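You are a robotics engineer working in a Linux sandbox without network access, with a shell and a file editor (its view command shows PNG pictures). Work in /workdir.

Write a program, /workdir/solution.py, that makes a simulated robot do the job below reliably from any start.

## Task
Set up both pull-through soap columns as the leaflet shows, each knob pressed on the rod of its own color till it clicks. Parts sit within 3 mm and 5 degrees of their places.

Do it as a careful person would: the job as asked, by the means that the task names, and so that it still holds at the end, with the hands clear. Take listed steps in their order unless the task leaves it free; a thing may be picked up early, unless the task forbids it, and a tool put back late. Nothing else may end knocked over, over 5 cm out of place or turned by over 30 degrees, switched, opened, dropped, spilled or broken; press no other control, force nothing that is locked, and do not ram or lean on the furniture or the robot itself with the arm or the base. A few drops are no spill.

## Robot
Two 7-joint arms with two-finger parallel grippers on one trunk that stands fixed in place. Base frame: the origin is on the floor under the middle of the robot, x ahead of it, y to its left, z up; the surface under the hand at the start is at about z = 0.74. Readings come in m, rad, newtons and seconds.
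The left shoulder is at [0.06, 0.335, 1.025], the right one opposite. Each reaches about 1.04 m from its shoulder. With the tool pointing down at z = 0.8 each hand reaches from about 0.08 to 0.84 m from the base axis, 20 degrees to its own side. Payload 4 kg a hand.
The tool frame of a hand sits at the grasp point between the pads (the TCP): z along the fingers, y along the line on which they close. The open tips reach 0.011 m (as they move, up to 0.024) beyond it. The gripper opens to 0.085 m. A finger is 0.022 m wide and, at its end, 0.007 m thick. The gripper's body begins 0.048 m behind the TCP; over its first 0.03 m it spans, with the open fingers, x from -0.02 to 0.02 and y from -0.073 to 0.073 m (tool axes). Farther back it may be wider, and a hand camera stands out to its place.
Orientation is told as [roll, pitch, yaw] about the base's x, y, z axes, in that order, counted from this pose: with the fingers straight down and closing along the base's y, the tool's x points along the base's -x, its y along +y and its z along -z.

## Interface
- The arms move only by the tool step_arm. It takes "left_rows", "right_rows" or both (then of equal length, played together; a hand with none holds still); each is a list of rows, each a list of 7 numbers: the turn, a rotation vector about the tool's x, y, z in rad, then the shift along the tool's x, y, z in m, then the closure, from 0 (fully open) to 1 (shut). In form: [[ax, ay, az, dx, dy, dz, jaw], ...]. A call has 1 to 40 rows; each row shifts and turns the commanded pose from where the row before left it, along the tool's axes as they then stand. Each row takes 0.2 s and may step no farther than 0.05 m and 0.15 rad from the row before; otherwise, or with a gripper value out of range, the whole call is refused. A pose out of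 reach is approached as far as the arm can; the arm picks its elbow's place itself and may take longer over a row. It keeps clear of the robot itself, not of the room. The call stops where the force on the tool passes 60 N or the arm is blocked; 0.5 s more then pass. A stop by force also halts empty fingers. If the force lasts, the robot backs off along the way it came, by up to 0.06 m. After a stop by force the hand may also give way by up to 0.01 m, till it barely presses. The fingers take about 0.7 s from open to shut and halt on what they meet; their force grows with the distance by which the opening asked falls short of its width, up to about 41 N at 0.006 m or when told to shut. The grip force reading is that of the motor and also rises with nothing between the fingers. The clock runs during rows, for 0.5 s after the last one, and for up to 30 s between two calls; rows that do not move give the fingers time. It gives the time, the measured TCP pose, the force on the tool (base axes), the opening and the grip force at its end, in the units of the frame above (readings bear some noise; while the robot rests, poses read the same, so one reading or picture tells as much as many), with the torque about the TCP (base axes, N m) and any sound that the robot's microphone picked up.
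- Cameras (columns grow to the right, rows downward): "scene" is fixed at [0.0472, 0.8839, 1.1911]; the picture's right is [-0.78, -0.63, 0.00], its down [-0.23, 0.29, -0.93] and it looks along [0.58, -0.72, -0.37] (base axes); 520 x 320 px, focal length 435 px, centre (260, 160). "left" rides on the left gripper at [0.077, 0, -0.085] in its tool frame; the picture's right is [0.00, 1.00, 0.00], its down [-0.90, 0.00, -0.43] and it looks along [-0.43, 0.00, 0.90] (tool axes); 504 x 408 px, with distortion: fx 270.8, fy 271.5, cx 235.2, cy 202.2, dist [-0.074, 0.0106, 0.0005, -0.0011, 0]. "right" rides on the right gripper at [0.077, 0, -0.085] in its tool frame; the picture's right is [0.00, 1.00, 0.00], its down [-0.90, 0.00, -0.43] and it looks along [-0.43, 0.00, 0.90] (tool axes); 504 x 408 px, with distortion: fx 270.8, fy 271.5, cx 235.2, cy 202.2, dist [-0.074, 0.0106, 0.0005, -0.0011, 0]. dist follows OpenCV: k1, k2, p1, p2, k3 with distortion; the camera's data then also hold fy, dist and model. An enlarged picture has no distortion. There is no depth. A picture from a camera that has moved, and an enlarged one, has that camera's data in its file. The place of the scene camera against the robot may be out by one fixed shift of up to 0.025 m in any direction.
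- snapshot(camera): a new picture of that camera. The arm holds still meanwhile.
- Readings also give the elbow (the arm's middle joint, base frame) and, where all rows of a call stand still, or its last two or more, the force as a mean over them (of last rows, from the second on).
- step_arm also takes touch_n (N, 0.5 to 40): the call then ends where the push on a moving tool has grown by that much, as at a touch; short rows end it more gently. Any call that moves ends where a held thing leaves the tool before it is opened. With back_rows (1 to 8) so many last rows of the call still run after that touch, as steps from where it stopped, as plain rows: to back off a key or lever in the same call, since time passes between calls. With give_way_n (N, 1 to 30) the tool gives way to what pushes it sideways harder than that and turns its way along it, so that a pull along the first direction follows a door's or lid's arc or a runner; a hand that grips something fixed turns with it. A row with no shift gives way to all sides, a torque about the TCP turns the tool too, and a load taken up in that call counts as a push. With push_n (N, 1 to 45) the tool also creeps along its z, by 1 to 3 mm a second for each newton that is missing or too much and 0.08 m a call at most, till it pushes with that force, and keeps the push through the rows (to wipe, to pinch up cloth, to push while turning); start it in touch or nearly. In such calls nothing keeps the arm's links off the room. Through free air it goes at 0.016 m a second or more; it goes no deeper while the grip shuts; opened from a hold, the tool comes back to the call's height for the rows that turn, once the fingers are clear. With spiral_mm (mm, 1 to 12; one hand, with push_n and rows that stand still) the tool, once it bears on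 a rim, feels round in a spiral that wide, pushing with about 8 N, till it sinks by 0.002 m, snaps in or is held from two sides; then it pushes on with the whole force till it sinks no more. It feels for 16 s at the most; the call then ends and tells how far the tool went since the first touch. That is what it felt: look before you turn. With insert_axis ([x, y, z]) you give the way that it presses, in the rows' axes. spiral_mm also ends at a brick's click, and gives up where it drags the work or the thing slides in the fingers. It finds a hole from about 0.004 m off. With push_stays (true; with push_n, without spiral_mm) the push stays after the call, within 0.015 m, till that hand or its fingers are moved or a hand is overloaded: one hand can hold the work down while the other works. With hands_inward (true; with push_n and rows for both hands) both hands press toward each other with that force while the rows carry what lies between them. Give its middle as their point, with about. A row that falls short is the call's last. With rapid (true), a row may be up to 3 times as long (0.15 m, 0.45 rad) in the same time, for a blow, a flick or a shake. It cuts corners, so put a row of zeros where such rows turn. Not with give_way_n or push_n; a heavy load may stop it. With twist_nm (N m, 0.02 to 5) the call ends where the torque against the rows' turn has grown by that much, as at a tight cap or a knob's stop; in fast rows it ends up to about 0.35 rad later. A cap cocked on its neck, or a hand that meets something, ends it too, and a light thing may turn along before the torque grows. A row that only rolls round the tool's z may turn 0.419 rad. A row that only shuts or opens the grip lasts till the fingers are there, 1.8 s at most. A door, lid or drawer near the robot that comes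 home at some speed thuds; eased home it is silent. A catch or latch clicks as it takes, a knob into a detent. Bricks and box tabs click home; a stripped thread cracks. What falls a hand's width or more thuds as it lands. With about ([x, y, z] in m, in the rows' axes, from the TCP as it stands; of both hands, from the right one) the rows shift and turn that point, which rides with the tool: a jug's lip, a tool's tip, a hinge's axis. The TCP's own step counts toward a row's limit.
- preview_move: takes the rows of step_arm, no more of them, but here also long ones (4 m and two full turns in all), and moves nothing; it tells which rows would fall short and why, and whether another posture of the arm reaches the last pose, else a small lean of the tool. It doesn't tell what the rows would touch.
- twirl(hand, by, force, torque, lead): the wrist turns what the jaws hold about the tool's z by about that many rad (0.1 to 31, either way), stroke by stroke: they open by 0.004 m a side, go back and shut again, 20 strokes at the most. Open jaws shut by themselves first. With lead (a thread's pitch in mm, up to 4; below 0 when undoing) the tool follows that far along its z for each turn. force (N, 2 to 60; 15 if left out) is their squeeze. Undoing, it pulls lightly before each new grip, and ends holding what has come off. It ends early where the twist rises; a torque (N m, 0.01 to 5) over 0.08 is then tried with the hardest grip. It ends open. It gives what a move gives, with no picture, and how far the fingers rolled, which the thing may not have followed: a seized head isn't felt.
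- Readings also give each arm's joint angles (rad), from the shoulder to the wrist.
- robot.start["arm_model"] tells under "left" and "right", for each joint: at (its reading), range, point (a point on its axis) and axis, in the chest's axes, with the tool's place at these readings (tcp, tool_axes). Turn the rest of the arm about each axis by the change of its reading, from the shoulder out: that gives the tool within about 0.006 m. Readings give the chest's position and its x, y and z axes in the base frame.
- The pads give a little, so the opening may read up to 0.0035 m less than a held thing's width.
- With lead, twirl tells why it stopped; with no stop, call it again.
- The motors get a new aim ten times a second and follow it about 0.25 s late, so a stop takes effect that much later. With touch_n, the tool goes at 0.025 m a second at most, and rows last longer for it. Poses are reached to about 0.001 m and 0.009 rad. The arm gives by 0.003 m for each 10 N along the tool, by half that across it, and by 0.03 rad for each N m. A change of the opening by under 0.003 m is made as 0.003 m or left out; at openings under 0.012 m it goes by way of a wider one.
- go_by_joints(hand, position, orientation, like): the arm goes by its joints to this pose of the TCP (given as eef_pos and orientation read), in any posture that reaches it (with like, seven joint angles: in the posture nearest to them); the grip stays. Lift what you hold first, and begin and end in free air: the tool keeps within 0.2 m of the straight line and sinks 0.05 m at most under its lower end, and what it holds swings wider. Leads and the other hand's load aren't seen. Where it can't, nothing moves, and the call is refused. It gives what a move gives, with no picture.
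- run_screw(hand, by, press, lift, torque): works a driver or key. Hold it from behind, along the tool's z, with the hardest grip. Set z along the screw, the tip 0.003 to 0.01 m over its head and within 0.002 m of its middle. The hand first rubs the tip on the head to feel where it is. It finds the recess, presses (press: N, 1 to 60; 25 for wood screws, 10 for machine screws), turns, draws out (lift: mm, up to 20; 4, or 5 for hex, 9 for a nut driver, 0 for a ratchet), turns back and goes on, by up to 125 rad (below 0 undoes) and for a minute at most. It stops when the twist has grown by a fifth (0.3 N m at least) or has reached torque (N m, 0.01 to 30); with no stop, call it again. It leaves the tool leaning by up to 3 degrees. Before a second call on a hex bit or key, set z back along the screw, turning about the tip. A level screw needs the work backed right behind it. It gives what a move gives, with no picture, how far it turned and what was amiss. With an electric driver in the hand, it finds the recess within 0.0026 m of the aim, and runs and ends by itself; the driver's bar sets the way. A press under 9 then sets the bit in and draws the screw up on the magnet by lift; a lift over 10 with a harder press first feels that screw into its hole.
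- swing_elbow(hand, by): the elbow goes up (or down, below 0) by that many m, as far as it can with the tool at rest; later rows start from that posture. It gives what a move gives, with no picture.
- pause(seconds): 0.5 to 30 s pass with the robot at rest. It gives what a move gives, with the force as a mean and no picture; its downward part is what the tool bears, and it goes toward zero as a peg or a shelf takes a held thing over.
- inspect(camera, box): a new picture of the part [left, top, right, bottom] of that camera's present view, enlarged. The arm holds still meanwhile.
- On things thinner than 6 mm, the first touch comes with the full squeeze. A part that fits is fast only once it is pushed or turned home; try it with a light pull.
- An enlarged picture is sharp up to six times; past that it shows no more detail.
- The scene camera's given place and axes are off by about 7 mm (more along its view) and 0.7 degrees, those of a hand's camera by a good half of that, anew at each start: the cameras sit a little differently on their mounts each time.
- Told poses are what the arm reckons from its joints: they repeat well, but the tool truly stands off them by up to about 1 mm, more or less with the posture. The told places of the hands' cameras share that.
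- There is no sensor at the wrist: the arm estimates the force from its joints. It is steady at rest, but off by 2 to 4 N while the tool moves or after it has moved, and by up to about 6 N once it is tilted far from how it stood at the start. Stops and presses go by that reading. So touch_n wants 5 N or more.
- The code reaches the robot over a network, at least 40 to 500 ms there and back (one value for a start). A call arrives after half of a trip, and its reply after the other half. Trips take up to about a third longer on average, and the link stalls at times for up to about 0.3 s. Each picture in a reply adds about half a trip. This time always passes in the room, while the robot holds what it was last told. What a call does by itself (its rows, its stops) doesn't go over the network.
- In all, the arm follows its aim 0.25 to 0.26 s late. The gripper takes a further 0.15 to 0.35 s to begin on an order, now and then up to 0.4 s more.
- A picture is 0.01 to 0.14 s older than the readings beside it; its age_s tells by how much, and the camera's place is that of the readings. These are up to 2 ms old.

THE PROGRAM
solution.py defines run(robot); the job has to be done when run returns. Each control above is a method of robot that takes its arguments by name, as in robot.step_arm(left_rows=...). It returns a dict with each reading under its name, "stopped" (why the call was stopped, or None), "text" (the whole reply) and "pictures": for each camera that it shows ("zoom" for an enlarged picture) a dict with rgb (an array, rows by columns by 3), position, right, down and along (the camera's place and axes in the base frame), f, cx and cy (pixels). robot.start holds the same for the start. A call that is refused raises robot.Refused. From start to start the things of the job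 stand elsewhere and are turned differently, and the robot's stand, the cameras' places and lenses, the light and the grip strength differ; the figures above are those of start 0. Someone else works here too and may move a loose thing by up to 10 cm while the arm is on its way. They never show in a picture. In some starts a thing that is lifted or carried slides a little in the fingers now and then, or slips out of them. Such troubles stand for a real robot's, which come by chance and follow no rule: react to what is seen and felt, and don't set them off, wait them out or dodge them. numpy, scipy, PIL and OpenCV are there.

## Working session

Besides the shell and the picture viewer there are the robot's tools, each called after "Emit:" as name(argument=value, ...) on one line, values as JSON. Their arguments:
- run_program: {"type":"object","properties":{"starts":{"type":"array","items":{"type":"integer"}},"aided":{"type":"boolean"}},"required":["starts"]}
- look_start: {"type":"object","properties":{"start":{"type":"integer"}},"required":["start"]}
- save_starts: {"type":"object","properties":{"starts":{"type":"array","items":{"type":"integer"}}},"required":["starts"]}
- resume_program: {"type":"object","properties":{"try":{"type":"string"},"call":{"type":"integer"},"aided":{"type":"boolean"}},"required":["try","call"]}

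Start 0 reads:
clock: 0.0
left_eef_pos: [0.4363, 0.1445, 1.0654]
left_orientation: [0.0, 0.002, -0.002]
left_wrist_force: [0.0, 0.0, 0.0]
left_wrist_torque: [0.0, 0.0, 0.0]
left_width: 0.0851
left_grasp_force: 0.0
left_joint angles: [-0.01, 0.333, -0.656, 1.466, 0.204, 1.414, 2.491]
left_elbow: [0.194, 0.3379, 1.424]
right_eef_pos: [0.5086, -0.1916, 1.0094]
right_orientation: [0.0, 0.0, -0.002]
right_wrist_force: [0.0, 0.0, 0.0]
right_wrist_torque: [0.0, 0.0, 0.0]
right_width: 0.0851
right_grasp_force: 0.1
right_joint angles: [-0.227, 0.555, -0.874, 1.433, 0.426, 1.351, 2.475]
right_elbow: [0.2709, -0.386, 1.3852]
chest position: [0.0001, 0.0, 1.0247]
chest axes: [[1.0, 0.0, 0.0], [0.0, 1.0, 0.0], [0.0, 0.0, 1.0]]
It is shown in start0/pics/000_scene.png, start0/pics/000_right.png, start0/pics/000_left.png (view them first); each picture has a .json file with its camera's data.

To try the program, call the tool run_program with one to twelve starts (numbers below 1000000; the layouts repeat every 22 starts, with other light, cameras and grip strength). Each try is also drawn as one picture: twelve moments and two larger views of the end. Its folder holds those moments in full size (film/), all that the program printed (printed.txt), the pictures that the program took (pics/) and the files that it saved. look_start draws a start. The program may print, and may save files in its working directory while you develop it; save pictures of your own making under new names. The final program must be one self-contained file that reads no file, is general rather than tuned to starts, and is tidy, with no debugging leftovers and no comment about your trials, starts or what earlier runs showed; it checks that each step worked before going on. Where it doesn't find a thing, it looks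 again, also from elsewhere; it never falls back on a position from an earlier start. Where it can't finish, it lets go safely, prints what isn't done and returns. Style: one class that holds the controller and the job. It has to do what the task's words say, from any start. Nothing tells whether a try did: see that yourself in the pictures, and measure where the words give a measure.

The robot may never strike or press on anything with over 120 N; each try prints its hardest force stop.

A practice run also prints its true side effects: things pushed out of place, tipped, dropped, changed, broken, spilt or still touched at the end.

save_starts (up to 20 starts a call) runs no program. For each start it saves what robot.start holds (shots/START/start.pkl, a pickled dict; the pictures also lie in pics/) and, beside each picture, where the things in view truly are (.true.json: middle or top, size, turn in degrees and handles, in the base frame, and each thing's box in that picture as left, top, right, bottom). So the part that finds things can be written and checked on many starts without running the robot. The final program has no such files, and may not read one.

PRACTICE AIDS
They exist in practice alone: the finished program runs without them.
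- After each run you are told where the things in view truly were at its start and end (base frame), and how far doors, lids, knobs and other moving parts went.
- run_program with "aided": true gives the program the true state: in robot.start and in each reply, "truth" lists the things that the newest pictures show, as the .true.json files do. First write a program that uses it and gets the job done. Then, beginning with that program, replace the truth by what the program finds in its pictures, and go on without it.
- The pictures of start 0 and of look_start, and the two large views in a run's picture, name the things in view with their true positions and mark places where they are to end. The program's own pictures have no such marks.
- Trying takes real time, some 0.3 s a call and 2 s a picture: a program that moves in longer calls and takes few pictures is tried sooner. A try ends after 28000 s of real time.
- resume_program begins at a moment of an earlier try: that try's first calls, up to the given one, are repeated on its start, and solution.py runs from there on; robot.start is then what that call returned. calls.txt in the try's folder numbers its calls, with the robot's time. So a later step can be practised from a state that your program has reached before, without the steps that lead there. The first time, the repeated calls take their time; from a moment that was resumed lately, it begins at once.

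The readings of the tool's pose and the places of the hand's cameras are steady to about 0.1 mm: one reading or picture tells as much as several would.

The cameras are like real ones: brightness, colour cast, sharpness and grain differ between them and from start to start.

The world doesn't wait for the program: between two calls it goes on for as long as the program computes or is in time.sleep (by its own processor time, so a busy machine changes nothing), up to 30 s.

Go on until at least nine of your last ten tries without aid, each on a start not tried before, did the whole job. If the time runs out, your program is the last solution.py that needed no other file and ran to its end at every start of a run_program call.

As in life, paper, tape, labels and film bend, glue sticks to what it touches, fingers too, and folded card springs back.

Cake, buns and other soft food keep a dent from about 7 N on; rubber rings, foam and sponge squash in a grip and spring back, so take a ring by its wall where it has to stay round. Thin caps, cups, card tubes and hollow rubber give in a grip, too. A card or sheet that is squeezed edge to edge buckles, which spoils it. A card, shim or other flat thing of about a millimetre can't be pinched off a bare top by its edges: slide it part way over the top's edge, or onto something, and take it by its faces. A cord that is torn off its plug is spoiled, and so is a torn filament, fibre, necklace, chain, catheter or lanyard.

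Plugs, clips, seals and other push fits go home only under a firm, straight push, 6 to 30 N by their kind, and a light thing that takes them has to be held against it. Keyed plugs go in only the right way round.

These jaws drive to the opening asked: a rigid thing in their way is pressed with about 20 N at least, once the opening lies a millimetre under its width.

```bash
cd /workdir; ls -laR . | head -50; cat start0/pics/*.json; nproc; python3 -V; free -g
```

```text
.:
total 16
drwxr-xr-x  4 agent agent 4096 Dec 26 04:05 .
drwxr-xr-x 22 root  root  4096 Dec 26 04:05 ..
drwxr-xr-x  2 agent agent 4096 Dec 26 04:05 pics
drwxr-xr-x  3 agent agent 4096 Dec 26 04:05 start0

./pics:
total 8
drwxr-xr-x 2 agent agent 4096 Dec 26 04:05 .
drwxr-xr-x 4 agent agent 4096 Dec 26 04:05 ..

./start0:
total 12
drwxr-xr-x 3 agent agent 4096 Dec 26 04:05 .
drwxr-xr-x 4 agent agent 4096 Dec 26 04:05 ..
drwxr-xr-x 2 agent agent 4096 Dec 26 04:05 pics

./start0/pics:
total 868
drwxr-xr-x 2 agent agent   4096 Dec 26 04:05 .
drwxr-xr-x 3 agent agent   4096 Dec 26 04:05 ..
-rw-r--r-- 1 agent agent    271 Jan  1  1970 000_left.json
-rw-r--r-- 1 agent agent 306023 Jan  1  1970 000_left.png
-rw-r--r-- 1 agent agent    274 Jan  1  1970 000_right.json
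-rw-r--r-- 1 agent agent 297480 Jan  1  1970 000_right.png
-rw-r--r-- 1 agent agent    198 Jan  1  1970 000_scene.json
-rw-r--r-- 1 agent agent 261258 Jan  1  1970 000_scene.png
{"position": [0.3596, 0.1451, 1.1504], "right": [0.001, 1.0, 0.0017], "down": [0.9036, -0.0016, 0.4283], "along": [0.4283, 0.001, -0.9036], "f": 270.8, "cx": 235.2, "cy": 202.2, "fy": 271.5, "dist": [-0.074, 0.0106, 0.0005, -0.0011, 0], "model": "radial", "age_s": 0.025}{"position": [0.4326, -0.1924, 1.0948], "right": [0.0005, 1.0, 0.0018], "down": [0.9031, -0.0012, 0.4294], "along": [0.4294, 0.0014, -0.9031], "f": 270.8, "cx": 235.2, "cy": 202.2, "fy": 271.5, "dist": [-0.074, 0.0106, 0.0005, -0.0011, 0], "model": "radial", "age_s": 0.036}{"position": [0.0472, 0.8839, 1.1911], "right": [-0.7765, -0.6301, 0.0], "down": [-0.2348, 0.2893, -0.928], "along": [0.5847, -0.7206, -0.3726], "f": 435.0, "cx": 260.0, "cy": 160.0, "age_s": 0.057}2
Python 3.13.15
               total        used        free      shared  buff/cache   available
Mem:               3           0           3           0           0           3
Swap:              0           0           0
```

View /workdir/start0/pics/000_scene.png

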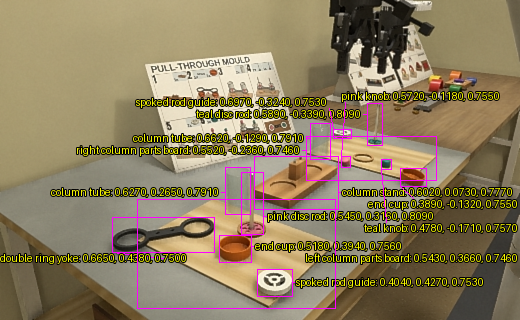

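View /workdir/start0/pics/000_right.png

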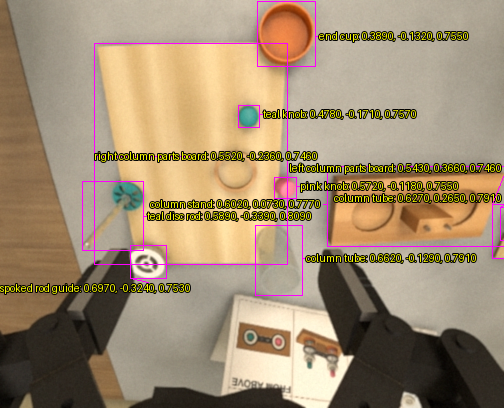

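View /workdir/start0/pics/000_left.png

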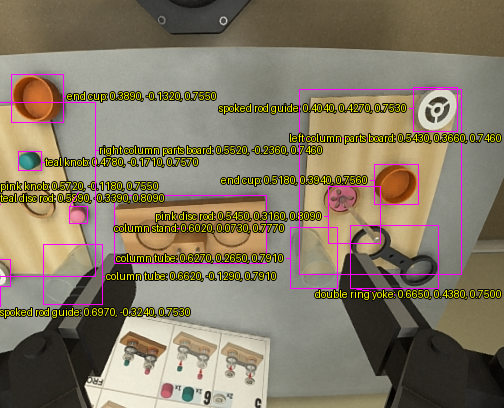

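Emit:
save_starts(starts=[0,1,2,3,4,5,6,7,8,9,10,11,12,13,14,15,16,17,18,19])

```text
shots/0: start.pkl, pics/000_scene.true.json, pics/000_right.true.json, pics/000_left.true.json
shots/1: start.pkl, pics/000_scene.true.json, pics/000_right.true.json, pics/000_left.true.json
shots/2: start.pkl, pics/000_scene.true.json, pics/000_right.true.json, pics/000_left.true.json
shots/3: start.pkl, pics/000_scene.true.json, pics/000_right.true.json, pics/000_left.true.json
shots/4: start.pkl, pics/000_scene.true.json, pics/000_right.true.json, pics/000_left.true.json
shots/5: start.pkl, pics/000_scene.true.json, pics/000_right.true.json, pics/000_left.true.json
shots/6: start.pkl, pics/000_scene.true.json, pics/000_right.true.json, pics/000_left.true.json
shots/7: start.pkl, pics/000_scene.true.json, pics/000_right.true.json, pics/000_left.true.json
shots/8: start.pkl, pics/000_scene.true.json, pics/000_right.true.json, pics/000_left.true.json
shots/9: start.pkl, pics/000_scene.true.json, pics/000_right.true.json, pics/000_left.true.json
shots/10: start.pkl, pics/000_scene.true.json, pics/000_right.true.json, pics/000_left.true.json
shots/11: start.pkl, pics/000_scene.true.json, pics/000_right.true.json, pics/000_left.true.json
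shots/12: start.pkl, pics/000_scene.true.json, pics/000_right.true.json, pics/000_left.true.json
shots/13: start.pkl, pics/000_scene.true.json, pics/000_right.true.json, pics/000_left.true.json
shots/14: start.pkl, pics/000_scene.true.json, pics/000_right.true.json, pics/000_left.true.json
shots/15: start.pkl, pics/000_scene.true.json, pics/000_right.true.json, pics/000_left.true.json
shots/16: start.pkl, pics/000_scene.true.json, pics/000_right.true.json, pics/000_left.true.json
shots/17: start.pkl, pics/000_scene.true.json, pics/000_right.true.json, pics/000_left.true.json
shots/18: start.pkl, pics/000_scene.true.json, pics/000_right.true.json, pics/000_left.true.json
shots/19: start.pkl, pics/000_scene.true.json, pics/000_right.true.json, pics/000_left.true.json
```

Emit:
save_starts(starts=[20,21,22,23,24,25])

```text
shots/20: start.pkl, pics/000_scene.true.json, pics/000_right.true.json, pics/000_left.true.json
shots/21: start.pkl, pics/000_scene.true.json, pics/000_right.true.json, pics/000_left.true.json
shots/22: start.pkl, pics/000_scene.true.json, pics/000_right.true.json, pics/000_left.true.json
shots/23: start.pkl, pics/000_scene.true.json, pics/000_right.true.json, pics/000_left.true.json
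shots/24: start.pkl, pics/000_scene.true.json, pics/000_right.true.json, pics/000_left.true.json
shots/25: start.pkl, pics/000_scene.true.json, pics/000_right.true.json, pics/000_left.true.json
```

```bash
cd /workdir; ls shots/0 shots/0/pics; cat shots/0/pics/000_scene.true.json; python3 -c "
import pickle
d=pickle.load(open('shots/0/start.pkl','rb'))
for k,v in d.items():
    if k=='pictures':
        for c,p in v.items(): print(c,{a:(b if a!='rgb' else b.shape) for a,b in p.items()})
    else: print(k,':',v)
"; pip list 2>/dev/null
```

```text
shots/0:
pics
start.pkl

shots/0/pics:
000_left.json
000_left.png
000_left.true.json
000_right.json
000_right.png
000_right.true.json
000_scene.json
000_scene.png
000_scene.true.json
{"time_s": 0.0, "things": [{"name": "column stand", "centre": [0.602, 0.073, 0.777], "size": [0.24, 0.104, 0.075], "yaw": -87.0, "tilt": 0, "foot_top_z": [0.74, 0.815], "box": [254, 156, 338, 209]}, {"name": "double ring yoke", "centre": [0.665, 0.438, 0.75], "size": [0.196, 0.068, 0.009], "yaw": -120.0, "tilt": 0, "foot_top_z": [0.746, 0.755], "box": [112, 217, 214, 252]}, {"name": "end cup", "centre": [0.518, 0.394, 0.756], "size": [0.059, 0.059, 0.02], "yaw": 133.0, "tilt": 0, "foot_top_z": [0.746, 0.766], "box": [219, 235, 251, 262]}, {"name": "column tube", "centre": [0.627, 0.265, 0.791], "size": [0.052, 0.052, 0.09], "yaw": -70.0, "tilt": 0, "foot_top_z": [0.746, 0.836], "box": [225, 167, 250, 214]}, {"name": "pink disc rod", "centre": [0.545, 0.316, 0.809], "size": [0.044, 0.044, 0.126], "yaw": -87.0, "tilt": 0, "foot_top_z": [0.746, 0.872], "box": [241, 172, 263, 234]}, {"name": "spoked rod guide", "centre": [0.404, 0.427, 0.753], "size": [0.056, 0.056, 0.015], "yaw": -21.0, "tilt": 0, "foot_top_z": [0.746, 0.761], "box": [257, 269, 292,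 296]}, {"name": "end cup", "centre": [0.389, -0.132, 0.755], "size": [0.059, 0.059, 0.02], "yaw": -19.0, "tilt": 10, "foot_top_z": [0.738, 0.772], "box": [400, 168, 426, 186]}, {"name": "column tube", "centre": [0.662, -0.129, 0.791], "size": [0.052, 0.052, 0.09], "yaw": -130.0, "tilt": 0, "foot_top_z": [0.746, 0.836], "box": [310, 123, 330, 159]}, {"name": "teal disc rod", "centre": [0.589, -0.339, 0.809], "size": [0.044, 0.044, 0.126], "yaw": -19.0, "tilt": 0, "foot_top_z": [0.746, 0.872], "box": [367, 103, 382, 145]}, {"name": "spoked rod guide", "centre": [0.697, -0.324, 0.753], "size": [0.056, 0.056, 0.015], "yaw": 127.0, "tilt": 0, "foot_top_z": [0.746, 0.761], "box": [333, 129, 351, 138]}, {"name": "pink knob", "centre": [0.572, -0.118, 0.755], "size": [0.025, 0.025, 0.022], "yaw": 159.0, "tilt": 24, "foot_top_z": [0.738, 0.772], "box": [341, 156, 350, 167]}, {"name": "teal knob", "centre": [0.478, -0.171, 0.757], "size": [0.025, 0.025, 0.022], "yaw": -129.0, "tilt": 0, "foot_top_z": [0.746, 0.768], "box": [381, 159, 391, 169]}, {"name": "right column parts board", "centre": [0.552, -0.236, 0.746], "size": [0.22, 0.31, 0.012], "yaw": -89.0, "tilt": 0, "foot_top_z": [0.74, 0.752], "box": [306, 136, 436, 180]}, {"name": "left column parts board", "centre": [0.543, 0.366, 0.746], "size": [0.22, 0.31, 0.012], "yaw": -87.0, "tilt": 0, "foot_top_z": [0.74, 0.752], "box": [137, 199, 335, 308]}]}stopped : None
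text : clock: 0.0
left_eef_pos: [0.4363, 0.1445, 1.0654]
left_orientation: [0.0, 0.002, -0.002]
left_wrist_force: [0.0, 0.0, 0.0]
left_wrist_torque: [0.0, 0.0, 0.0]
left_width: 0.0851
left_grasp_force: 0.0
left_joint angles: [-0.01, 0.333, -0.656, 1.466, 0.204, 1.414, 2.491]
left_elbow: [0.194, 0.3379, 1.424]
right_eef_pos: [0.5086, -0.1916, 1.0094]
right_orientation: [0.0, 0.0, -0.002]
right_wrist_force: [0.0, 0.0, 0.0]
right_wrist_torque: [0.0, 0.0, 0.0]
right_width: 0.0851
right_grasp_force: 0.1
right_joint angles: [-0.227, 0.555, -0.874, 1.433, 0.426, 1.351, 2.475]
right_elbow: [0.2709, -0.386, 1.3852]
chest position: [0.0001, 0.0, 1.0247]
chest axes: [[1.0, 0.0, 0.0], [0.0, 1.0, 0.0], [0.0, 0.0, 1.0]]
clock : 0.0
left_eef_pos : [0.4363, 0.1445, 1.0654]
left_orientation : [0.0, 0.002, -0.002]
left_wrist_force : [0.0, 0.0, 0.0]
left_wrist_torque : [0.0, 0.0, 0.0]
left_width : 0.0851
left_grasp_force : 0.0
left_joint angles : [-0.01, 0.333, -0.656, 1.466, 0.204, 1.414, 2.491]
left_elbow : [0.194, 0.3379, 1.424]
right_eef_pos : [0.5086, -0.1916, 1.0094]
right_orientation : [0.0, 0.0, -0.002]
right_wrist_force : [0.0, 0.0, 0.0]
right_wrist_torque : [0.0, 0.0, 0.0]
right_width : 0.0851
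right_grasp_force : 0.1
right_joint angles : [-0.227, 0.555, -0.874, 1.433, 0.426, 1.351, 2.475]
right_elbow : [0.2709, -0.386, 1.3852]
chest position : [0.0001, 0.0, 1.0247]
chest axes : [[1.0, 0.0, 0.0], [0.0, 1.0, 0.0], [0.0, 0.0, 1.0]]
scene {'position': array([0.0472, 0.8839, 1.1911]), 'right': array([-0.7765, -0.6301,  0.    ]), 'down': array([-0.2348,  0.2893, -0.928 ]), 'along': array([ 0.5847, -0.7206, -0.3726]), 'f': 435.0, 'cx': 260.0, 'cy': 160.0, 'age_s': 0.057, 'rgb': (320, 520, 3)}
right {'position': array([ 0.4326, -0.1924,  1.0948]), 'right': array([5.0e-04, 1.0e+00, 1.8e-03]), 'down': array([ 0.9031, -0.0012,  0.4294]), 'along': array([ 0.4294,  0.0014, -0.9031]), 'f': 270.8, 'cx': 235.2, 'cy': 202.2, 'fy': 271.5, 'dist': array([-0.074 ,  0.0106,  0.0005, -0.0011,  0.    ]), 'model': 'radial', 'age_s': 0.036, 'rgb': (408, 504, 3)}
left {'position': array([0.3596, 0.1451, 1.1504]), 'right': array([0.001 , 1.    , 0.0017]), 'down': array([ 0.9036, -0.0016,  0.4283]), 'along': array([ 0.4283,  0.001 , -0.9036]), 'f': 270.8, 'cx': 235.2, 'cy': 202.2, 'fy': 271.5, 'dist': array([-0.074 ,  0.0106,  0.0005, -0.0011,  0.    ]), 'model': 'radial', 'age_s': 0.025, 'rgb': (408, 504, 3)}
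arm_model : {'left': {'at': [-0.00995, 0.33371, -0.65677, 1.4659, 0.20351, 1.41302, 2.49058], 'range': [[-3.05433, 3.05433], [-2.19911, 2.19911], [-3.05433, 3.05433], [0.03491, 2.53073], [-3.05433, 3.05433], [-2.04204, 2.04204], [-3.05433, 3.05433]], 'point': [[0.06, 0.33, -0.1284], [0.0599, 0.3354, 0.0], [0.1288, 0.3424, 0.1988], [0.1941, 0.338, 0.3988], [0.3539, 0.208, 0.367], [0.4369, 0.1443, 0.3501], [0.4365, 0.1443, 0.1827]], 'axis': [[0.0, 0.0, -1.0], [-0.0099, 1.0, 0.0], [0.3275, 0.0032, 0.9448], [0.5691, 0.7976, -0.2], [0.7844, -0.5995, -0.159], [0.6072, 0.7946, -0.0005], [-0.0019, 0.0008, -1.0]], 'slides': [False, False, False, False, False, False, False], 'tcp': [0.4362, 0.1444, 0.0406], 'tool_axes': [[-1.0, 0.0015, 0.0019], [0.0015, 1.0, 0.0008], [-0.0019, 0.0008, -1.0]]}, 'right': {'at': [-0.22654, 0.55571, -0.87406, 1.43222, 0.42656, 1.35088, 2.4754], 'range': [[-3.05433, 3.05433], [-2.19911, 2.19911], [-3.05433, 3.05433], [0.03491, 2.53073], [-3.05433, 3.05433], [-2.04204, 2.04204], [-3.05433, 3.05433]], 'point': [[0.06, -0.33, -0.1284], [0.0588, -0.3352, 0.0], [0.1655, -0.3664, 0.1787], [0.2705, -0.3864, 0.36], [0.4274, -0.2559, 0.3172], [0.5087, -0.1919, 0.2941], [0.5085, -0.1916, 0.1266]], 'axis': [[0.0, 0.0, 1.0], [0.2246, 0.9745, 0.0], [-0.5141, 0.1185, -0.8495], [-0.4907, 0.7717, 0.4046], [-0.7678, -0.6025, 0.2179], [-0.6172, 0.7868, 0.0009], [0.0004, -0.0008, 1.0]], 'slides': [False, False, False, False, False, False, False], 'tcp': [0.5084, -0.1915, -0.0154], 'tool_axes': [[-1.0, 0.001, 0.0004], [0.001, 1.0, 0.0008], [-0.0004, 0.0008, -1.0]]}}
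```

```bash
cd /workdir; mkdir -p dev; cat > dev/mont.py <<'E'
import sys,pickle,numpy as np
from PIL import Image
def mont(ims,cols,fn,scale=1):
    h=max(i.shape[0] for i in ims); w=max(i.shape[1] for i in ims)
    rows=(len(ims)+cols-1)//cols
    M=np.zeros((rows*h,cols*w,3),np.uint8)
    for k,i in enumerate(ims):
        M[(k//cols)*h:(k//cols)*h+i.shape[0],(k%cols)*w:(k%cols)*w+i.shape[1]]=i
    im=Image.fromarray(M)
    if scale!=1: im=im.resize((int(im.width*scale),int(im.height*scale)),Image.LANCZOS)
    im.save(fn)
if __name__=='__main__':
    S=[pickle.load(open(f'shots/{s}/start.pkl','rb')) for s in range(26)]
    mont([s['pictures']['scene']['rgb'] for s in S[:12]],3,'dev/m1.png')
    mont([s['pictures']['scene']['rgb'] for s in S[12:24]],3,'dev/m2.png')
E
python3 dev/mont.py
python3 - <<'E'
import json,pickle
for s in range(26):
    th={}
    for c in ['scene','left','right']:
        for t in json.load(open(f'/workdir/shots/{s}/pics/000_{c}.true.json'))['things']:
            th[(t['name'],tuple(t['centre']))]=t
    d=pickle.load(open(f'/workdir/shots/{s}/start.pkl','rb'))
    print('---',s,d['left_eef_pos'],d['right_eef_pos'],d['chest position'],d['pictures']['scene']['position'])
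    if s<6 or s in(22,23):
      for k,t in sorted(th.items()): print('  ',t['name'],t['centre'],t['size'],t['yaw'],t['tilt'],t['foot_top_z'])
    else:
      print('   ',[(t['name'],t['tilt']) for k,t in th.items() if t['tilt']], [(t['centre'],t['yaw']) for k,t in th.items() if 'stand' in t['name']], [t['name'] for t in th.values() if 'knob' in t['name']],len(th))
E
```

```text
--- 0 [0.4363, 0.1445, 1.0654] [0.5086, -0.1916, 1.0094] [0.0001, 0.0, 1.0247] [0.0472 0.8839 1.1911]
   column stand [0.602, 0.073, 0.777] [0.24, 0.104, 0.075] -87.0 0 [0.74, 0.815]
   column tube [0.627, 0.265, 0.791] [0.052, 0.052, 0.09] -70.0 0 [0.746, 0.836]
   column tube [0.662, -0.129, 0.791] [0.052, 0.052, 0.09] -130.0 0 [0.746, 0.836]
   double ring yoke [0.665, 0.438, 0.75] [0.196, 0.068, 0.009] -120.0 0 [0.746, 0.755]
   end cup [0.389, -0.132, 0.755] [0.059, 0.059, 0.02] -19.0 10 [0.738, 0.772]
   end cup [0.518, 0.394, 0.756] [0.059, 0.059, 0.02] 133.0 0 [0.746, 0.766]
   left column parts board [0.543, 0.366, 0.746] [0.22, 0.31, 0.012] -87.0 0 [0.74, 0.752]
   pink disc rod [0.545, 0.316, 0.809] [0.044, 0.044, 0.126] -87.0 0 [0.746, 0.872]
   pink knob [0.572, -0.118, 0.755] [0.025, 0.025, 0.022] 159.0 24 [0.738, 0.772]
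   right column parts board [0.552, -0.236, 0.746] [0.22, 0.31, 0.012] -89.0 0 [0.74, 0.752]
   spoked rod guide [0.404, 0.427, 0.753] [0.056, 0.056, 0.015] -21.0 0 [0.746, 0.761]
   spoked rod guide [0.697, -0.324, 0.753] [0.056, 0.056, 0.015] 127.0 0 [0.746, 0.761]
   teal disc rod [0.589, -0.339, 0.809] [0.044, 0.044, 0.126] -19.0 0 [0.746, 0.872]
   teal knob [0.478, -0.171, 0.757] [0.025, 0.025, 0.022] -129.0 0 [0.746, 0.768]
--- 1 [0.5149, 0.1742, 0.9981] [0.4991, -0.3795, 1.0439] [0.0, 0.0001, 1.0249] [-0.1182 -1.1594  1.1857]
   column stand [0.562, -0.046, 0.777] [0.24, 0.104, 0.075] 152.0 0 [0.74, 0.815]
   column tube [0.452, 0.36, 0.791] [0.052, 0.052, 0.09] -179.0 0 [0.746, 0.836]
   column tube [0.579, -0.199, 0.79] [0.052, 0.052, 0.09] -175.0 14 [0.739, 0.84]
   double ring yoke [0.603, 0.255, 0.75] [0.196, 0.068, 0.009] -91.0 0 [0.746, 0.755]
   end cup [0.408, -0.214, 0.756] [0.059, 0.059, 0.02] 116.0 0 [0.746, 0.766]
   end cup [0.42, 0.227, 0.756] [0.059, 0.059, 0.02] 1.0 0 [0.746, 0.766]
   left column parts board [0.491, 0.258, 0.746] [0.22, 0.31, 0.012] -91.0 0 [0.74, 0.752]
   pink disc rod [0.342, 0.196, 0.809] [0.044, 0.044, 0.126] -43.0 0 [0.746, 0.872]
   pink knob [0.629, -0.318, 0.757] [0.025, 0.025, 0.022] 77.0 0 [0.746, 0.768]
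   right column parts board [0.49, -0.32, 0.746] [0.22, 0.31, 0.012] -90.0 0 [0.74, 0.752]
   spoked rod guide [0.365, -0.439, 0.752] [0.056, 0.056, 0.015] 49.0 12 [0.736, 0.768]
   spoked rod guide [0.365, 0.308, 0.753] [0.056, 0.056, 0.015] 168.0 0 [0.746, 0.761]
   teal disc rod [0.455, -0.312, 0.809] [0.044, 0.044, 0.126] 173.0 0 [0.746, 0.872]
   teal knob [0.643, -0.232, 0.757] [0.025, 0.025, 0.022] 178.0 0 [0.746, 0.768]
--- 2 [0.422, 0.1828, 1.0861] [0.431, -0.1601, 1.091] [0.0001, 0.0, 1.0248] [-0.0219  0.9362  1.116 ]
   column mould leaflet [0.727, -0.063, 0.873] [0.42, 0.193, 0.265] -93.0 0 [0.74, 1.005]
   column stand [0.489, 0.049, 0.777] [0.24, 0.104, 0.075] 68.0 0 [0.74, 0.815]
   column tube [0.428, 0.417, 0.791] [0.052, 0.052, 0.09] 30.0 0 [0.746, 0.836]
   column tube [0.522, -0.158, 0.788] [0.052, 0.052, 0.09] 69.0 9 [0.74, 0.837]
   double ring yoke [0.551, 0.411, 0.75] [0.196, 0.068, 0.009] -97.0 0 [0.746, 0.755]
   end cup [0.292, -0.15, 0.755] [0.059, 0.059, 0.02] 103.0 10 [0.739, 0.771]
   end cup [0.334, 0.282, 0.756] [0.059, 0.059, 0.02] 80.0 0 [0.746, 0.766]
   left column parts board [0.409, 0.347, 0.746] [0.22, 0.31, 0.012] -97.0 0 [0.74, 0.752]
   pink disc rod [0.404, 0.238, 0.809] [0.044, 0.044, 0.126] 147.0 0 [0.746, 0.872]
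   pink knob [0.376, -0.375, 0.757] [0.025, 0.025, 0.022] 57.0 0 [0.746, 0.768]
   right column parts board [0.376, -0.273, 0.746] [0.22, 0.31, 0.012] -93.0 0 [0.74, 0.752]
   spoked rod guide [0.344, 0.417, 0.753] [0.056, 0.056, 0.015] -86.0 0 [0.746, 0.761]
   spoked rod guide [0.454, -0.274, 0.753] [0.056, 0.056, 0.015] -93.0 0 [0.746, 0.761]
   teal disc rod [0.353, -0.27, 0.809] [0.044, 0.044, 0.126] -51.0 0 [0.746, 0.872]
   teal knob [0.305, -0.391, 0.755] [0.025, 0.025, 0.022] -118.0 28 [0.737, 0.773]
--- 3 [0.5196, 0.1616, 1.0376] [0.5245, -0.2717, 1.0232] [0.0, 0.0, 1.0248] [0.2582 0.8478 1.1629]
   column stand [0.593, -0.04, 0.777] [0.24, 0.104, 0.075] -2.0 0 [0.74, 0.815]
   column tube [0.482, 0.371, 0.791] [0.052, 0.052, 0.09] -101.0 0 [0.746, 0.836]
   column tube [0.697, -0.275, 0.791] [0.052, 0.052, 0.09] 155.0 0 [0.746, 0.836]
   double ring yoke [0.688, 0.313, 0.75] [0.196, 0.068, 0.009] 96.0 0 [0.746, 0.755]
   end cup [0.39, -0.268, 0.755] [0.059, 0.059, 0.02] 151.0 11 [0.738, 0.772]
   end cup [0.418, 0.141, 0.755] [0.059, 0.059, 0.02] 67.0 11 [0.737, 0.773]
   left column parts board [0.534, 0.293, 0.746] [0.22, 0.31, 0.012] -74.0 0 [0.74, 0.752]
   pink disc rod [0.515, 0.18, 0.809] [0.044, 0.044, 0.126] 103.0 0 [0.746, 0.872]
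   pink knob [0.518, -0.413, 0.757] [0.025, 0.025, 0.022] -59.0 0 [0.746, 0.768]
   right column parts board [0.554, -0.304, 0.746] [0.22, 0.31, 0.012] -86.0 0 [0.74, 0.752]
   spoked rod guide [0.394, 0.355, 0.753] [0.056, 0.056, 0.015] 37.0 0 [0.746, 0.761]
   spoked rod guide [0.645, -0.369, 0.753] [0.056, 0.056, 0.015] -86.0 0 [0.746, 0.761]
   teal disc rod [0.454, -0.387, 0.809] [0.044, 0.044, 0.126] 46.0 0 [0.746, 0.872]
   teal knob [0.622, -0.215, 0.757] [0.025, 0.025, 0.022] -46.0 0 [0.746, 0.768]
--- 4 [0.4513, 0.0887, 1.0839] [0.4553, -0.4457, 1.0762] [-0.0, 0.0, 1.025] [-0.0059 -0.8789  1.0794]
   column stand [0.546, -0.089, 0.777] [0.24, 0.104, 0.075] -78.0 0 [0.74, 0.815]
   column tube [0.437, 0.319, 0.789] [0.052, 0.052, 0.09] 162.0 11 [0.739, 0.839]
   column tube [0.467, -0.384, 0.791] [0.052, 0.052, 0.09] 147.0 0 [0.746, 0.836]
   double ring yoke [0.582, 0.155, 0.75] [0.196, 0.068, 0.009] 89.0 8 [0.74, 0.76]
   end cup [0.393, -0.299, 0.756] [0.059, 0.059, 0.02] -2.0 0 [0.746, 0.766]
   end cup [0.482, 0.209, 0.756] [0.059, 0.059, 0.02] 65.0 0 [0.746, 0.766]
   left column parts board [0.425, 0.195, 0.746] [0.22, 0.31, 0.012] -96.0 0 [0.74, 0.752]
   pink disc rod [0.453, 0.092, 0.809] [0.044, 0.044, 0.126] -16.0 0 [0.746, 0.872]
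   pink knob [0.493, -0.455, 0.757] [0.025, 0.025, 0.022] -74.0 0 [0.746, 0.768]
   right column parts board [0.463, -0.375, 0.746] [0.22, 0.31, 0.012] -93.0 0 [0.74, 0.752]
   spoked rod guide [0.286, 0.266, 0.753] [0.056, 0.056, 0.015] 85.0 0 [0.746, 0.761]
   spoked rod guide [0.32, -0.468, 0.753] [0.056, 0.056, 0.015] 58.0 0 [0.746, 0.761]
   teal disc rod [0.505, -0.271, 0.809] [0.044, 0.044, 0.126] -128.0 0 [0.746, 0.872]
   teal knob [0.419, -0.492, 0.754] [0.025, 0.025, 0.022] -157.0 21 [0.738, 0.771]
--- 5 [0.4548, 0.0703, 1.06] [0.5432, -0.4778, 1.025] [-0.0001, 0.0, 1.0247] [ 0.2779 -1.281   1.4366]
   column stand [0.571, -0.023, 0.777] [0.24, 0.104, 0.075] 87.0 0 [0.74, 0.815]
   column tube [0.337, 0.149, 0.789] [0.052, 0.052, 0.09] 122.0 10 [0.739, 0.838]
   column tube [0.477, -0.416, 0.791] [0.052, 0.052, 0.09] -81.0 0 [0.746, 0.836]
   double ring yoke [0.65, 0.276, 0.75] [0.196, 0.068, 0.009] 179.0 3 [0.74, 0.761]
   end cup [0.37, 0.255, 0.756] [0.059, 0.059, 0.02] -180.0 0 [0.746, 0.766]
   end cup [0.638, -0.406, 0.756] [0.059, 0.059, 0.02] -162.0 0 [0.746, 0.766]
   left column parts board [0.492, 0.256, 0.746] [0.22, 0.31, 0.012] -85.0 0 [0.74, 0.752]
   pink disc rod [0.496, 0.206, 0.809] [0.044, 0.044, 0.126] -85.0 0 [0.746, 0.872]
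   pink knob [0.507, -0.202, 0.755] [0.025, 0.025, 0.022] -90.0 22 [0.74, 0.77]
   right column parts board [0.49, -0.32, 0.746] [0.22, 0.31, 0.012] -90.0 0 [0.74, 0.752]
   spoked rod guide [0.358, 0.35, 0.753] [0.056, 0.056, 0.015] -58.0 0 [0.746, 0.761]
   spoked rod guide [0.379, -0.439, 0.752] [0.056, 0.056, 0.015] -144.0 12 [0.736, 0.767]
   teal disc rod [0.585, -0.225, 0.809] [0.044, 0.044, 0.126] -110.0 0 [0.746, 0.872]
   teal knob [0.548, -0.308, 0.757] [0.025, 0.025, 0.022] -144.0 0 [0.746, 0.768]
--- 6 [0.5467, 0.3067, 0.9875] [0.5196, -0.1583, 0.9953] [-0.0001, -0.0, 1.0247] [-0.1905  1.2167  1.3488]
    [('spoked rod guide', 13)] [([0.573, 0.121, 0.777], 108.0)] ['pink knob', 'teal knob'] 14
--- 7 [0.5279, 0.1285, 1.0039] [0.4699, -0.2723, 1.0871] [0.0001, 0.0001, 1.025] [-0.0086 -0.775   1.2234]
    [('end cup', 10), ('spoked rod guide', 12), ('spoked rod guide', 12)] [([0.539, 0.01, 0.777], 152.0)] ['pink knob', 'teal knob'] 15
--- 8 [0.4759, 0.2632, 1.0772] [0.5147, -0.1743, 0.992] [-0.0, 0.0001, 1.0246] [ 0.2478 -0.7462  1.2363]
    [('spoked rod guide', 14), ('spoked rod guide', 12)] [([0.469, 0.08, 0.777], 56.0)] ['pink knob', 'teal knob'] 15
--- 9 [0.524, 0.1444, 1.0278] [0.5288, -0.3178, 0.9927] [0.0, 0.0002, 1.0249] [ 0.215  -0.8626  1.121 ]
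    [] [([0.542, -0.052, 0.777], 11.0)] ['pink knob', 'teal knob'] 14
--- 10 [0.3751, 0.0314, 1.0374] [0.4986, -0.3801, 1.0113] [-0.0001, 0.0001, 1.0248] [0.2165 0.8011 1.1349]
    [] [([0.548, -0.082, 0.777], -145.0)] ['pink knob', 'teal knob'] 14
--- 11 [0.5331, 0.1051, 1.0185] [0.4289, -0.3344, 1.0761] [-0.0001, -0.0, 1.025] [ 0.1314 -0.7889  1.2471]
    [('end cup', 11), ('column tube', 11)] [([0.578, -0.062, 0.777], -27.0)] ['pink knob', 'teal knob'] 14
--- 12 [0.4737, 0.2665, 1.0622] [0.5259, -0.1376, 0.9947] [-0.0001, 0.0001, 1.0249] [-0.111   1.2473  1.3985]
    [('column tube', 14), ('pink knob', 24), ('teal knob', 25)] [([0.511, 0.105, 0.777], 106.0)] ['pink knob', 'teal knob'] 15
--- 13 [0.4449, 0.1155, 1.0522] [0.4739, -0.2661, 1.0052] [-0.0001, -0.0, 1.0247] [-0.0646 -1.1229  1.2781]
    [('spoked rod guide', 15)] [([0.583, -0.012, 0.777], 75.0)] ['pink knob', 'teal knob'] 14
--- 14 [0.4373, 0.1424, 1.0654] [0.4541, -0.2988, 1.0969] [0.0001, -0.0001, 1.0249] [ 0.311  -1.2076  1.351 ]
    [('end cup', 9)] [([0.562, -0.011, 0.777], 115.0)] ['pink knob', 'teal knob'] 14
--- 15 [0.4798, 0.2557, 0.9973] [0.5179, -0.2567, 1.0038] [0.0, 0.0001, 1.0248] [0.3116 0.9052 1.1481]
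    [('double ring yoke', 3), ('column tube', 13), ('spoked rod guide', 15), ('pink knob', 98)] [([0.584, 0.021, 0.777], -164.0)] ['pink knob', 'teal knob'] 14
--- 16 [0.5264, 0.1355, 1.014] [0.4789, -0.2565, 1.0279] [-0.0002, -0.0, 1.0248] [0.2201 0.8797 1.2193]
    [('double ring yoke', 4), ('pink knob', 98)] [([0.648, -0.025, 0.777], 154.0)] ['pink knob', 'teal knob'] 14
--- 17 [0.5405, 0.0604, 1.0724] [0.4425, -0.4055, 1.0411] [-0.0, -0.0, 1.0248] [-0.0904 -1.222   1.2062]
    [('end cup', 9), ('spoked rod guide', 11), ('teal knob', 21)] [([0.516, -0.087, 0.777], -14.0)] ['pink knob', 'teal knob'] 15
--- 18 [0.4258, 0.1753, 1.0978] [0.4125, -0.2029, 1.0898] [0.0, 0.0001, 1.0247] [0.0919 0.8322 1.1813]
    [('end cup', 10), ('column tube', 13), ('spoked rod guide', 13), ('end cup', 12)] [([0.577, 0.059, 0.777], -34.0)] ['pink knob', 'teal knob'] 14
--- 19 [0.5342, 0.0986, 1.0221] [0.496, -0.3811, 1.0586] [0.0, -0.0, 1.0248] [ 0.0701 -0.9605  1.1005]
    [('end cup', 10)] [([0.428, -0.114, 0.777], -10.0)] ['pink knob', 'teal knob'] 15
--- 20 [0.4351, 0.1481, 1.0623] [0.4885, -0.2381, 1.0185] [0.0, -0.0001, 1.0249] [0.0124 0.878  1.314 ]
    [('spoked rod guide', 14), ('pink knob', 22), ('teal knob', 18)] [([0.48, 0.054, 0.777], -135.0)] ['pink knob', 'teal knob'] 14
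--- 21 [0.4486, 0.101, 1.0922] [0.5308, -0.4366, 1.0115] [0.0001, -0.0001, 1.0249] [ 0.2498 -1.2643  1.2602]
    [('column tube', 14)] [([0.483, -0.004, 0.777], 148.0)] ['pink knob', 'teal knob'] 14
--- 22 [0.4272, 0.17, 1.0961] [0.5077, -0.1942, 1.0185] [0.0001, -0.0, 1.0247] [0.4732 1.0168 1.1491]
   column stand [0.602, 0.073, 0.777] [0.24, 0.104, 0.075] -87.0 0 [0.74, 0.815]
   column tube [0.627, 0.265, 0.791] [0.052, 0.052, 0.09] -70.0 0 [0.746, 0.836]
   column tube [0.662, -0.129, 0.791] [0.052, 0.052, 0.09] -130.0 0 [0.746, 0.836]
   double ring yoke [0.665, 0.438, 0.75] [0.196, 0.068, 0.009] -120.0 0 [0.746, 0.755]
   end cup [0.389, -0.132, 0.755] [0.059, 0.059, 0.02] -19.0 10 [0.738, 0.772]
   end cup [0.518, 0.394, 0.756] [0.059, 0.059, 0.02] 133.0 0 [0.746, 0.766]
   left column parts board [0.543, 0.366, 0.746] [0.22, 0.31, 0.012] -87.0 0 [0.74, 0.752]
   pink disc rod [0.545, 0.316, 0.809] [0.044, 0.044, 0.126] -87.0 0 [0.746, 0.872]
   pink knob [0.572, -0.118, 0.755] [0.025, 0.025, 0.022] 159.0 24 [0.738, 0.772]
   right column parts board [0.552, -0.236, 0.746] [0.22, 0.31, 0.012] -89.0 0 [0.74, 0.752]
   spoked rod guide [0.404, 0.427, 0.753] [0.056, 0.056, 0.015] -21.0 0 [0.746, 0.761]
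   spoked rod guide [0.697, -0.324, 0.753] [0.056, 0.056, 0.015] 127.0 0 [0.746, 0.761]
   teal disc rod [0.589, -0.339, 0.809] [0.044, 0.044, 0.126] -19.0 0 [0.746, 0.872]
   teal knob [0.478, -0.171, 0.757] [0.025, 0.025, 0.022] -129.0 0 [0.746, 0.768]
--- 23 [0.4373, 0.1408, 1.0921] [0.4354, -0.3252, 1.0801] [-0.0, 0.0001, 1.0246] [ 0.2162 -0.914   1.1742]
   column stand [0.562, -0.046, 0.777] [0.24, 0.104, 0.075] 152.0 0 [0.74, 0.815]
   column tube [0.452, 0.36, 0.791] [0.052, 0.052, 0.09] -179.0 0 [0.746, 0.836]
   column tube [0.579, -0.2, 0.79] [0.052, 0.052, 0.09] -175.0 14 [0.739, 0.84]
   double ring yoke [0.603, 0.255, 0.75] [0.196, 0.068, 0.009] -92.0 0 [0.746, 0.755]
   end cup [0.408, -0.214, 0.756] [0.059, 0.059, 0.02] 116.0 0 [0.746, 0.766]
   end cup [0.421, 0.227, 0.756] [0.059, 0.059, 0.02] 1.0 0 [0.746, 0.766]
   left column parts board [0.491, 0.258, 0.746] [0.22, 0.31, 0.012] -92.0 0 [0.74, 0.752]
   pink disc rod [0.342, 0.196, 0.809] [0.044, 0.044, 0.126] -43.0 0 [0.746, 0.872]
   pink knob [0.629, -0.318, 0.757] [0.025, 0.025, 0.022] 77.0 0 [0.746, 0.768]
   right column parts board [0.49, -0.32, 0.746] [0.22, 0.31, 0.012] -90.0 0 [0.74, 0.752]
   spoked rod guide [0.365, -0.439, 0.752] [0.056, 0.056, 0.015] 49.0 12 [0.736, 0.768]
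   spoked rod guide [0.365, 0.308, 0.753] [0.056, 0.056, 0.015] 168.0 0 [0.746, 0.761]
   teal disc rod [0.455, -0.312, 0.809] [0.044, 0.044, 0.126] 173.0 0 [0.746, 0.872]
   teal knob [0.643, -0.232, 0.757] [0.025, 0.025, 0.022] 178.0 0 [0.746, 0.768]
--- 24 [0.4781, 0.2585, 1.0645] [0.5126, -0.181, 1.0381] [-0.0, -0.0001, 1.0248] [0.0591 1.3276 1.1394]
    [('end cup', 10), ('column tube', 9), ('teal knob', 28)] [([0.489, 0.049, 0.777], 68.0)] ['pink knob', 'teal knob'] 15
--- 25 [0.4457, 0.1104, 1.0941] [0.4755, -0.2627, 0.9977] [-0.0, -0.0, 1.0248] [0.2156 0.8422 1.1319]
    [('end cup', 11), ('end cup', 11)] [([0.593, -0.04, 0.777], -2.0)] ['pink knob', 'teal knob'] 14
```

View /workdir/dev/m1.png

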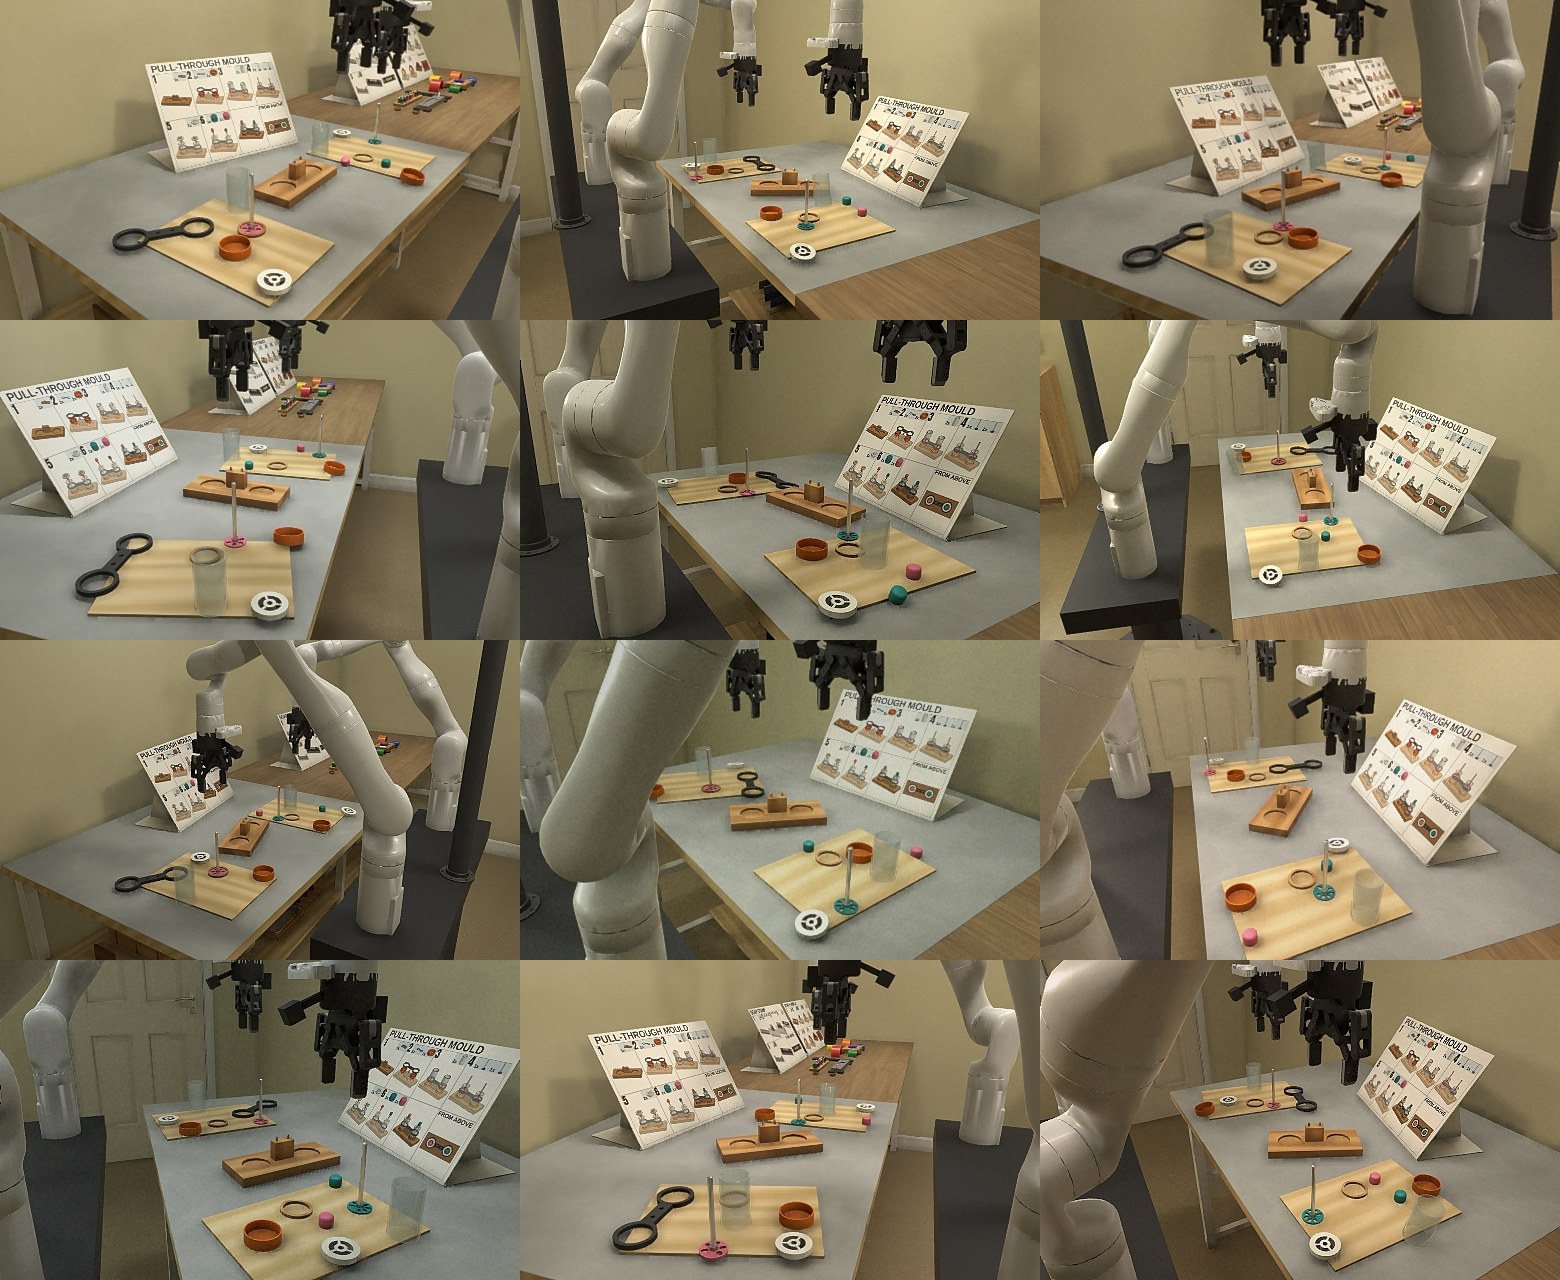

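```bash
cd /workdir; cat > solution.py <<'E'
import numpy as np
from PIL import Image
def run(robot):
    boxes=[[0,30,190,210],[0,50,90,130],[60,40,160,130],[20,110,110,200],[85,100,180,180],[170,130,300,200],[60,200,180,300],[170,200,320,310],[210,100,360,170]]
    for i,b in enumerate(boxes):
        r=robot.inspect(camera='scene',box=b)
        p=r['pictures']['zoom']
        print({k:(v if k!='rgb' else v.shape) for k,v in p.items()}, r.get('clock'))
        if i==0: print(r['text'], r.keys())
E
```

```text
(no output)
```

Emit:
run_program(starts=[3], aided=true)

```text
start 3: the program ran to its end; ended at 2 s after 9 calls; force stops 0; side effects: none; picture: runs/003_start3/film.png
truly, at the start (base frame, m): column stand middle [0.593, -0.04, 0.777], turned -2.0 degrees; double ring yoke middle [0.688, 0.313, 0.75], turned 96.0 degrees; end cup middle [0.418, 0.141, 0.755], turned 67.0 degrees; column tube middle [0.482, 0.371, 0.791], turned -101.0 degrees; pink disc rod middle [0.515, 0.18, 0.809], turned 103.0 degrees; spoked rod guide middle [0.394, 0.355, 0.753], turned 37.0 degrees; end cup middle [0.39, -0.268, 0.755], turned 151.0 degrees; column tube middle [0.697, -0.275, 0.791], turned 155.0 degrees; teal disc rod middle [0.454, -0.387, 0.809], turned 46.0 degrees; spoked rod guide middle [0.645, -0.369, 0.753], turned -86.0 degrees; pink knob middle [0.518, -0.413, 0.757], turned -59.0 degrees; teal knob middle [0.622, -0.215, 0.757], turned -46.0 degrees; right column parts board middle [0.554, -0.304, 0.746], turned -86.0 degrees; left column parts board middle [0.534, 0.293, 0.746], turned -74.0 degrees
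truly, at the end (base frame, m): column stand middle [0.593, -0.04, 0.777], turned -2.0 degrees; double ring yoke middle [0.688, 0.313, 0.75], turned 96.0 degrees; end cup middle [0.418, 0.141, 0.755], turned 67.0 degrees; column tube middle [0.482, 0.371, 0.791], turned -101.0 degrees; pink disc rod middle [0.515, 0.18, 0.809], turned 103.0 degrees; spoked rod guide middle [0.394, 0.355, 0.753], turned 37.0 degrees; end cup middle [0.39, -0.268, 0.755], turned 151.0 degrees; column tube middle [0.697, -0.275, 0.791], turned 155.0 degrees; teal disc rod middle [0.454, -0.387, 0.809], turned 46.0 degrees; spoked rod guide middle [0.645, -0.369, 0.753], turned -86.0 degrees; pink knob middle [0.518, -0.413, 0.757], turned -59.0 degrees; teal knob middle [0.622, -0.215, 0.757], turned -46.0 degrees; right column parts board middle [0.554, -0.304, 0.746], turned -86.0 degrees; left column parts board middle [0.534, 0.293, 0.746], turned -74.0 degrees
ition': array([0.2582, 0.8478, 1.1629]), 'right': array([-0.949 , -0.3154,  0.    ]), 'down': array([-0.1202,  0.3617, -0.9245]), 'along': array([ 0.2916, -0.8773, -0.3811]), 'f': 768.1, 'cx': 462.2, 'cy': 231.1, 'age_s': 0.112, 'rgb': (320, 520, 3)} None
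1.78 times; it has an f, cx and cy of its own dict_keys(['stopped', 'text', '1.78 times; it has an f, cx and cy of its own', 'truth', 'pictures'])
{'position': array([0.2582, 0.8478, 1.1629]), 'right': array([-0.949 , -0.3154,  0.    ]), 'down': array([-0.1202,  0.3617, -0.9245]), 'along': array([ 0.2916, -0.8773, -0.3811]), 'f': 1728.2, 'cx': 1040.0, 'cy': 440.0, 'age_s': 0.125, 'rgb': (320, 520, 3)} None
{'position': array([0.2582, 0.8478, 1.1629]), 'right': array([-0.949 , -0.3154,  0.    ]), 'down': array([-0.1202,  0.3617, -0.9245]), 'along': array([ 0.2916, -0.8773, -0.3811]), 'f': 1536.2, 'cx': 793.3, 'cy': 426.7, 'age_s': 0.115, 'rgb': (320, 520, 3)} None
{'position': array([0.2582, 0.8478, 1.1629]), 'right': array([-0.949 , -0.3154,  0.    ]), 'down': array([-0.1202,  0.3617, -0.9245]), 'along': array([ 0.2916, -0.8773, -0.3811]), 'f': 1536.2, 'cx': 924.4, 'cy': 177.8, 'age_s': 0.128, 'rgb': (320, 520, 3)} None
{'position': array([0.2582, 0.8478, 1.1629]), 'right': array([-0.949 , -0.3154,  0.    ]), 'down': array([-0.1202,  0.3617, -0.9245]), 'along': array([ 0.2916, -0.8773, -0.3811]), 'f': 1728.2, 'cx': 770.0, 'cy': 240.0, 'age_s': 0.114, 'rgb': (320, 520, 3)} None
{'position': array([0.2582, 0.8478, 1.1629]), 'right': array([-0.949 , -0.3154,  0.    ]), 'down': array([-0.1202,  0.3617, -0.9245]), 'along': array([ 0.2916, -0.8773, -0.3811]), 'f': 1728.2, 'cx': 360.0, 'cy': 140.0, 'age_s': 0.127, 'rgb': (320, 520, 3)} None
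{'position': array([0.2582, 0.8478, 1.1629]), 'right': array([-0.949 , -0.3154,  0.    ]), 'down': array([-0.1202,  0.3617, -0.9245]), 'along': array([ 0.2916, -0.8773, -0.3811]), 'f': 1382.6, 'cx': 708.0, 'cy': -128.0, 'age_s': 0.13, 'rgb': (320, 520, 3)} None
{'position': array([0.2582, 0.8478, 1.1629]), 'right': array([-0.949 , -0.3154,  0.    ]), 'down': array([-0.1202,  0.3617, -0.9245]), 'along': array([ 0.2916, -0.8773, -0.3811]), 'f': 1256.9, 'cx': 303.6, 'cy': -116.4, 'age_s': 0.12, 'rgb': (320, 520, 3)} None
{'position': array([0.2582, 0.8478, 1.1629]), 'right': array([-0.949 , -0.3154,  0.    ]), 'down': array([-0.1202,  0.3617, -0.9245]), 'along': array([ 0.2916, -0.8773, -0.3811]), 'f': 1497.8, 'cx': 173.3, 'cy': 246.7, 'age_s': 0.109, 'rgb': (320, 520, 3)} None
```

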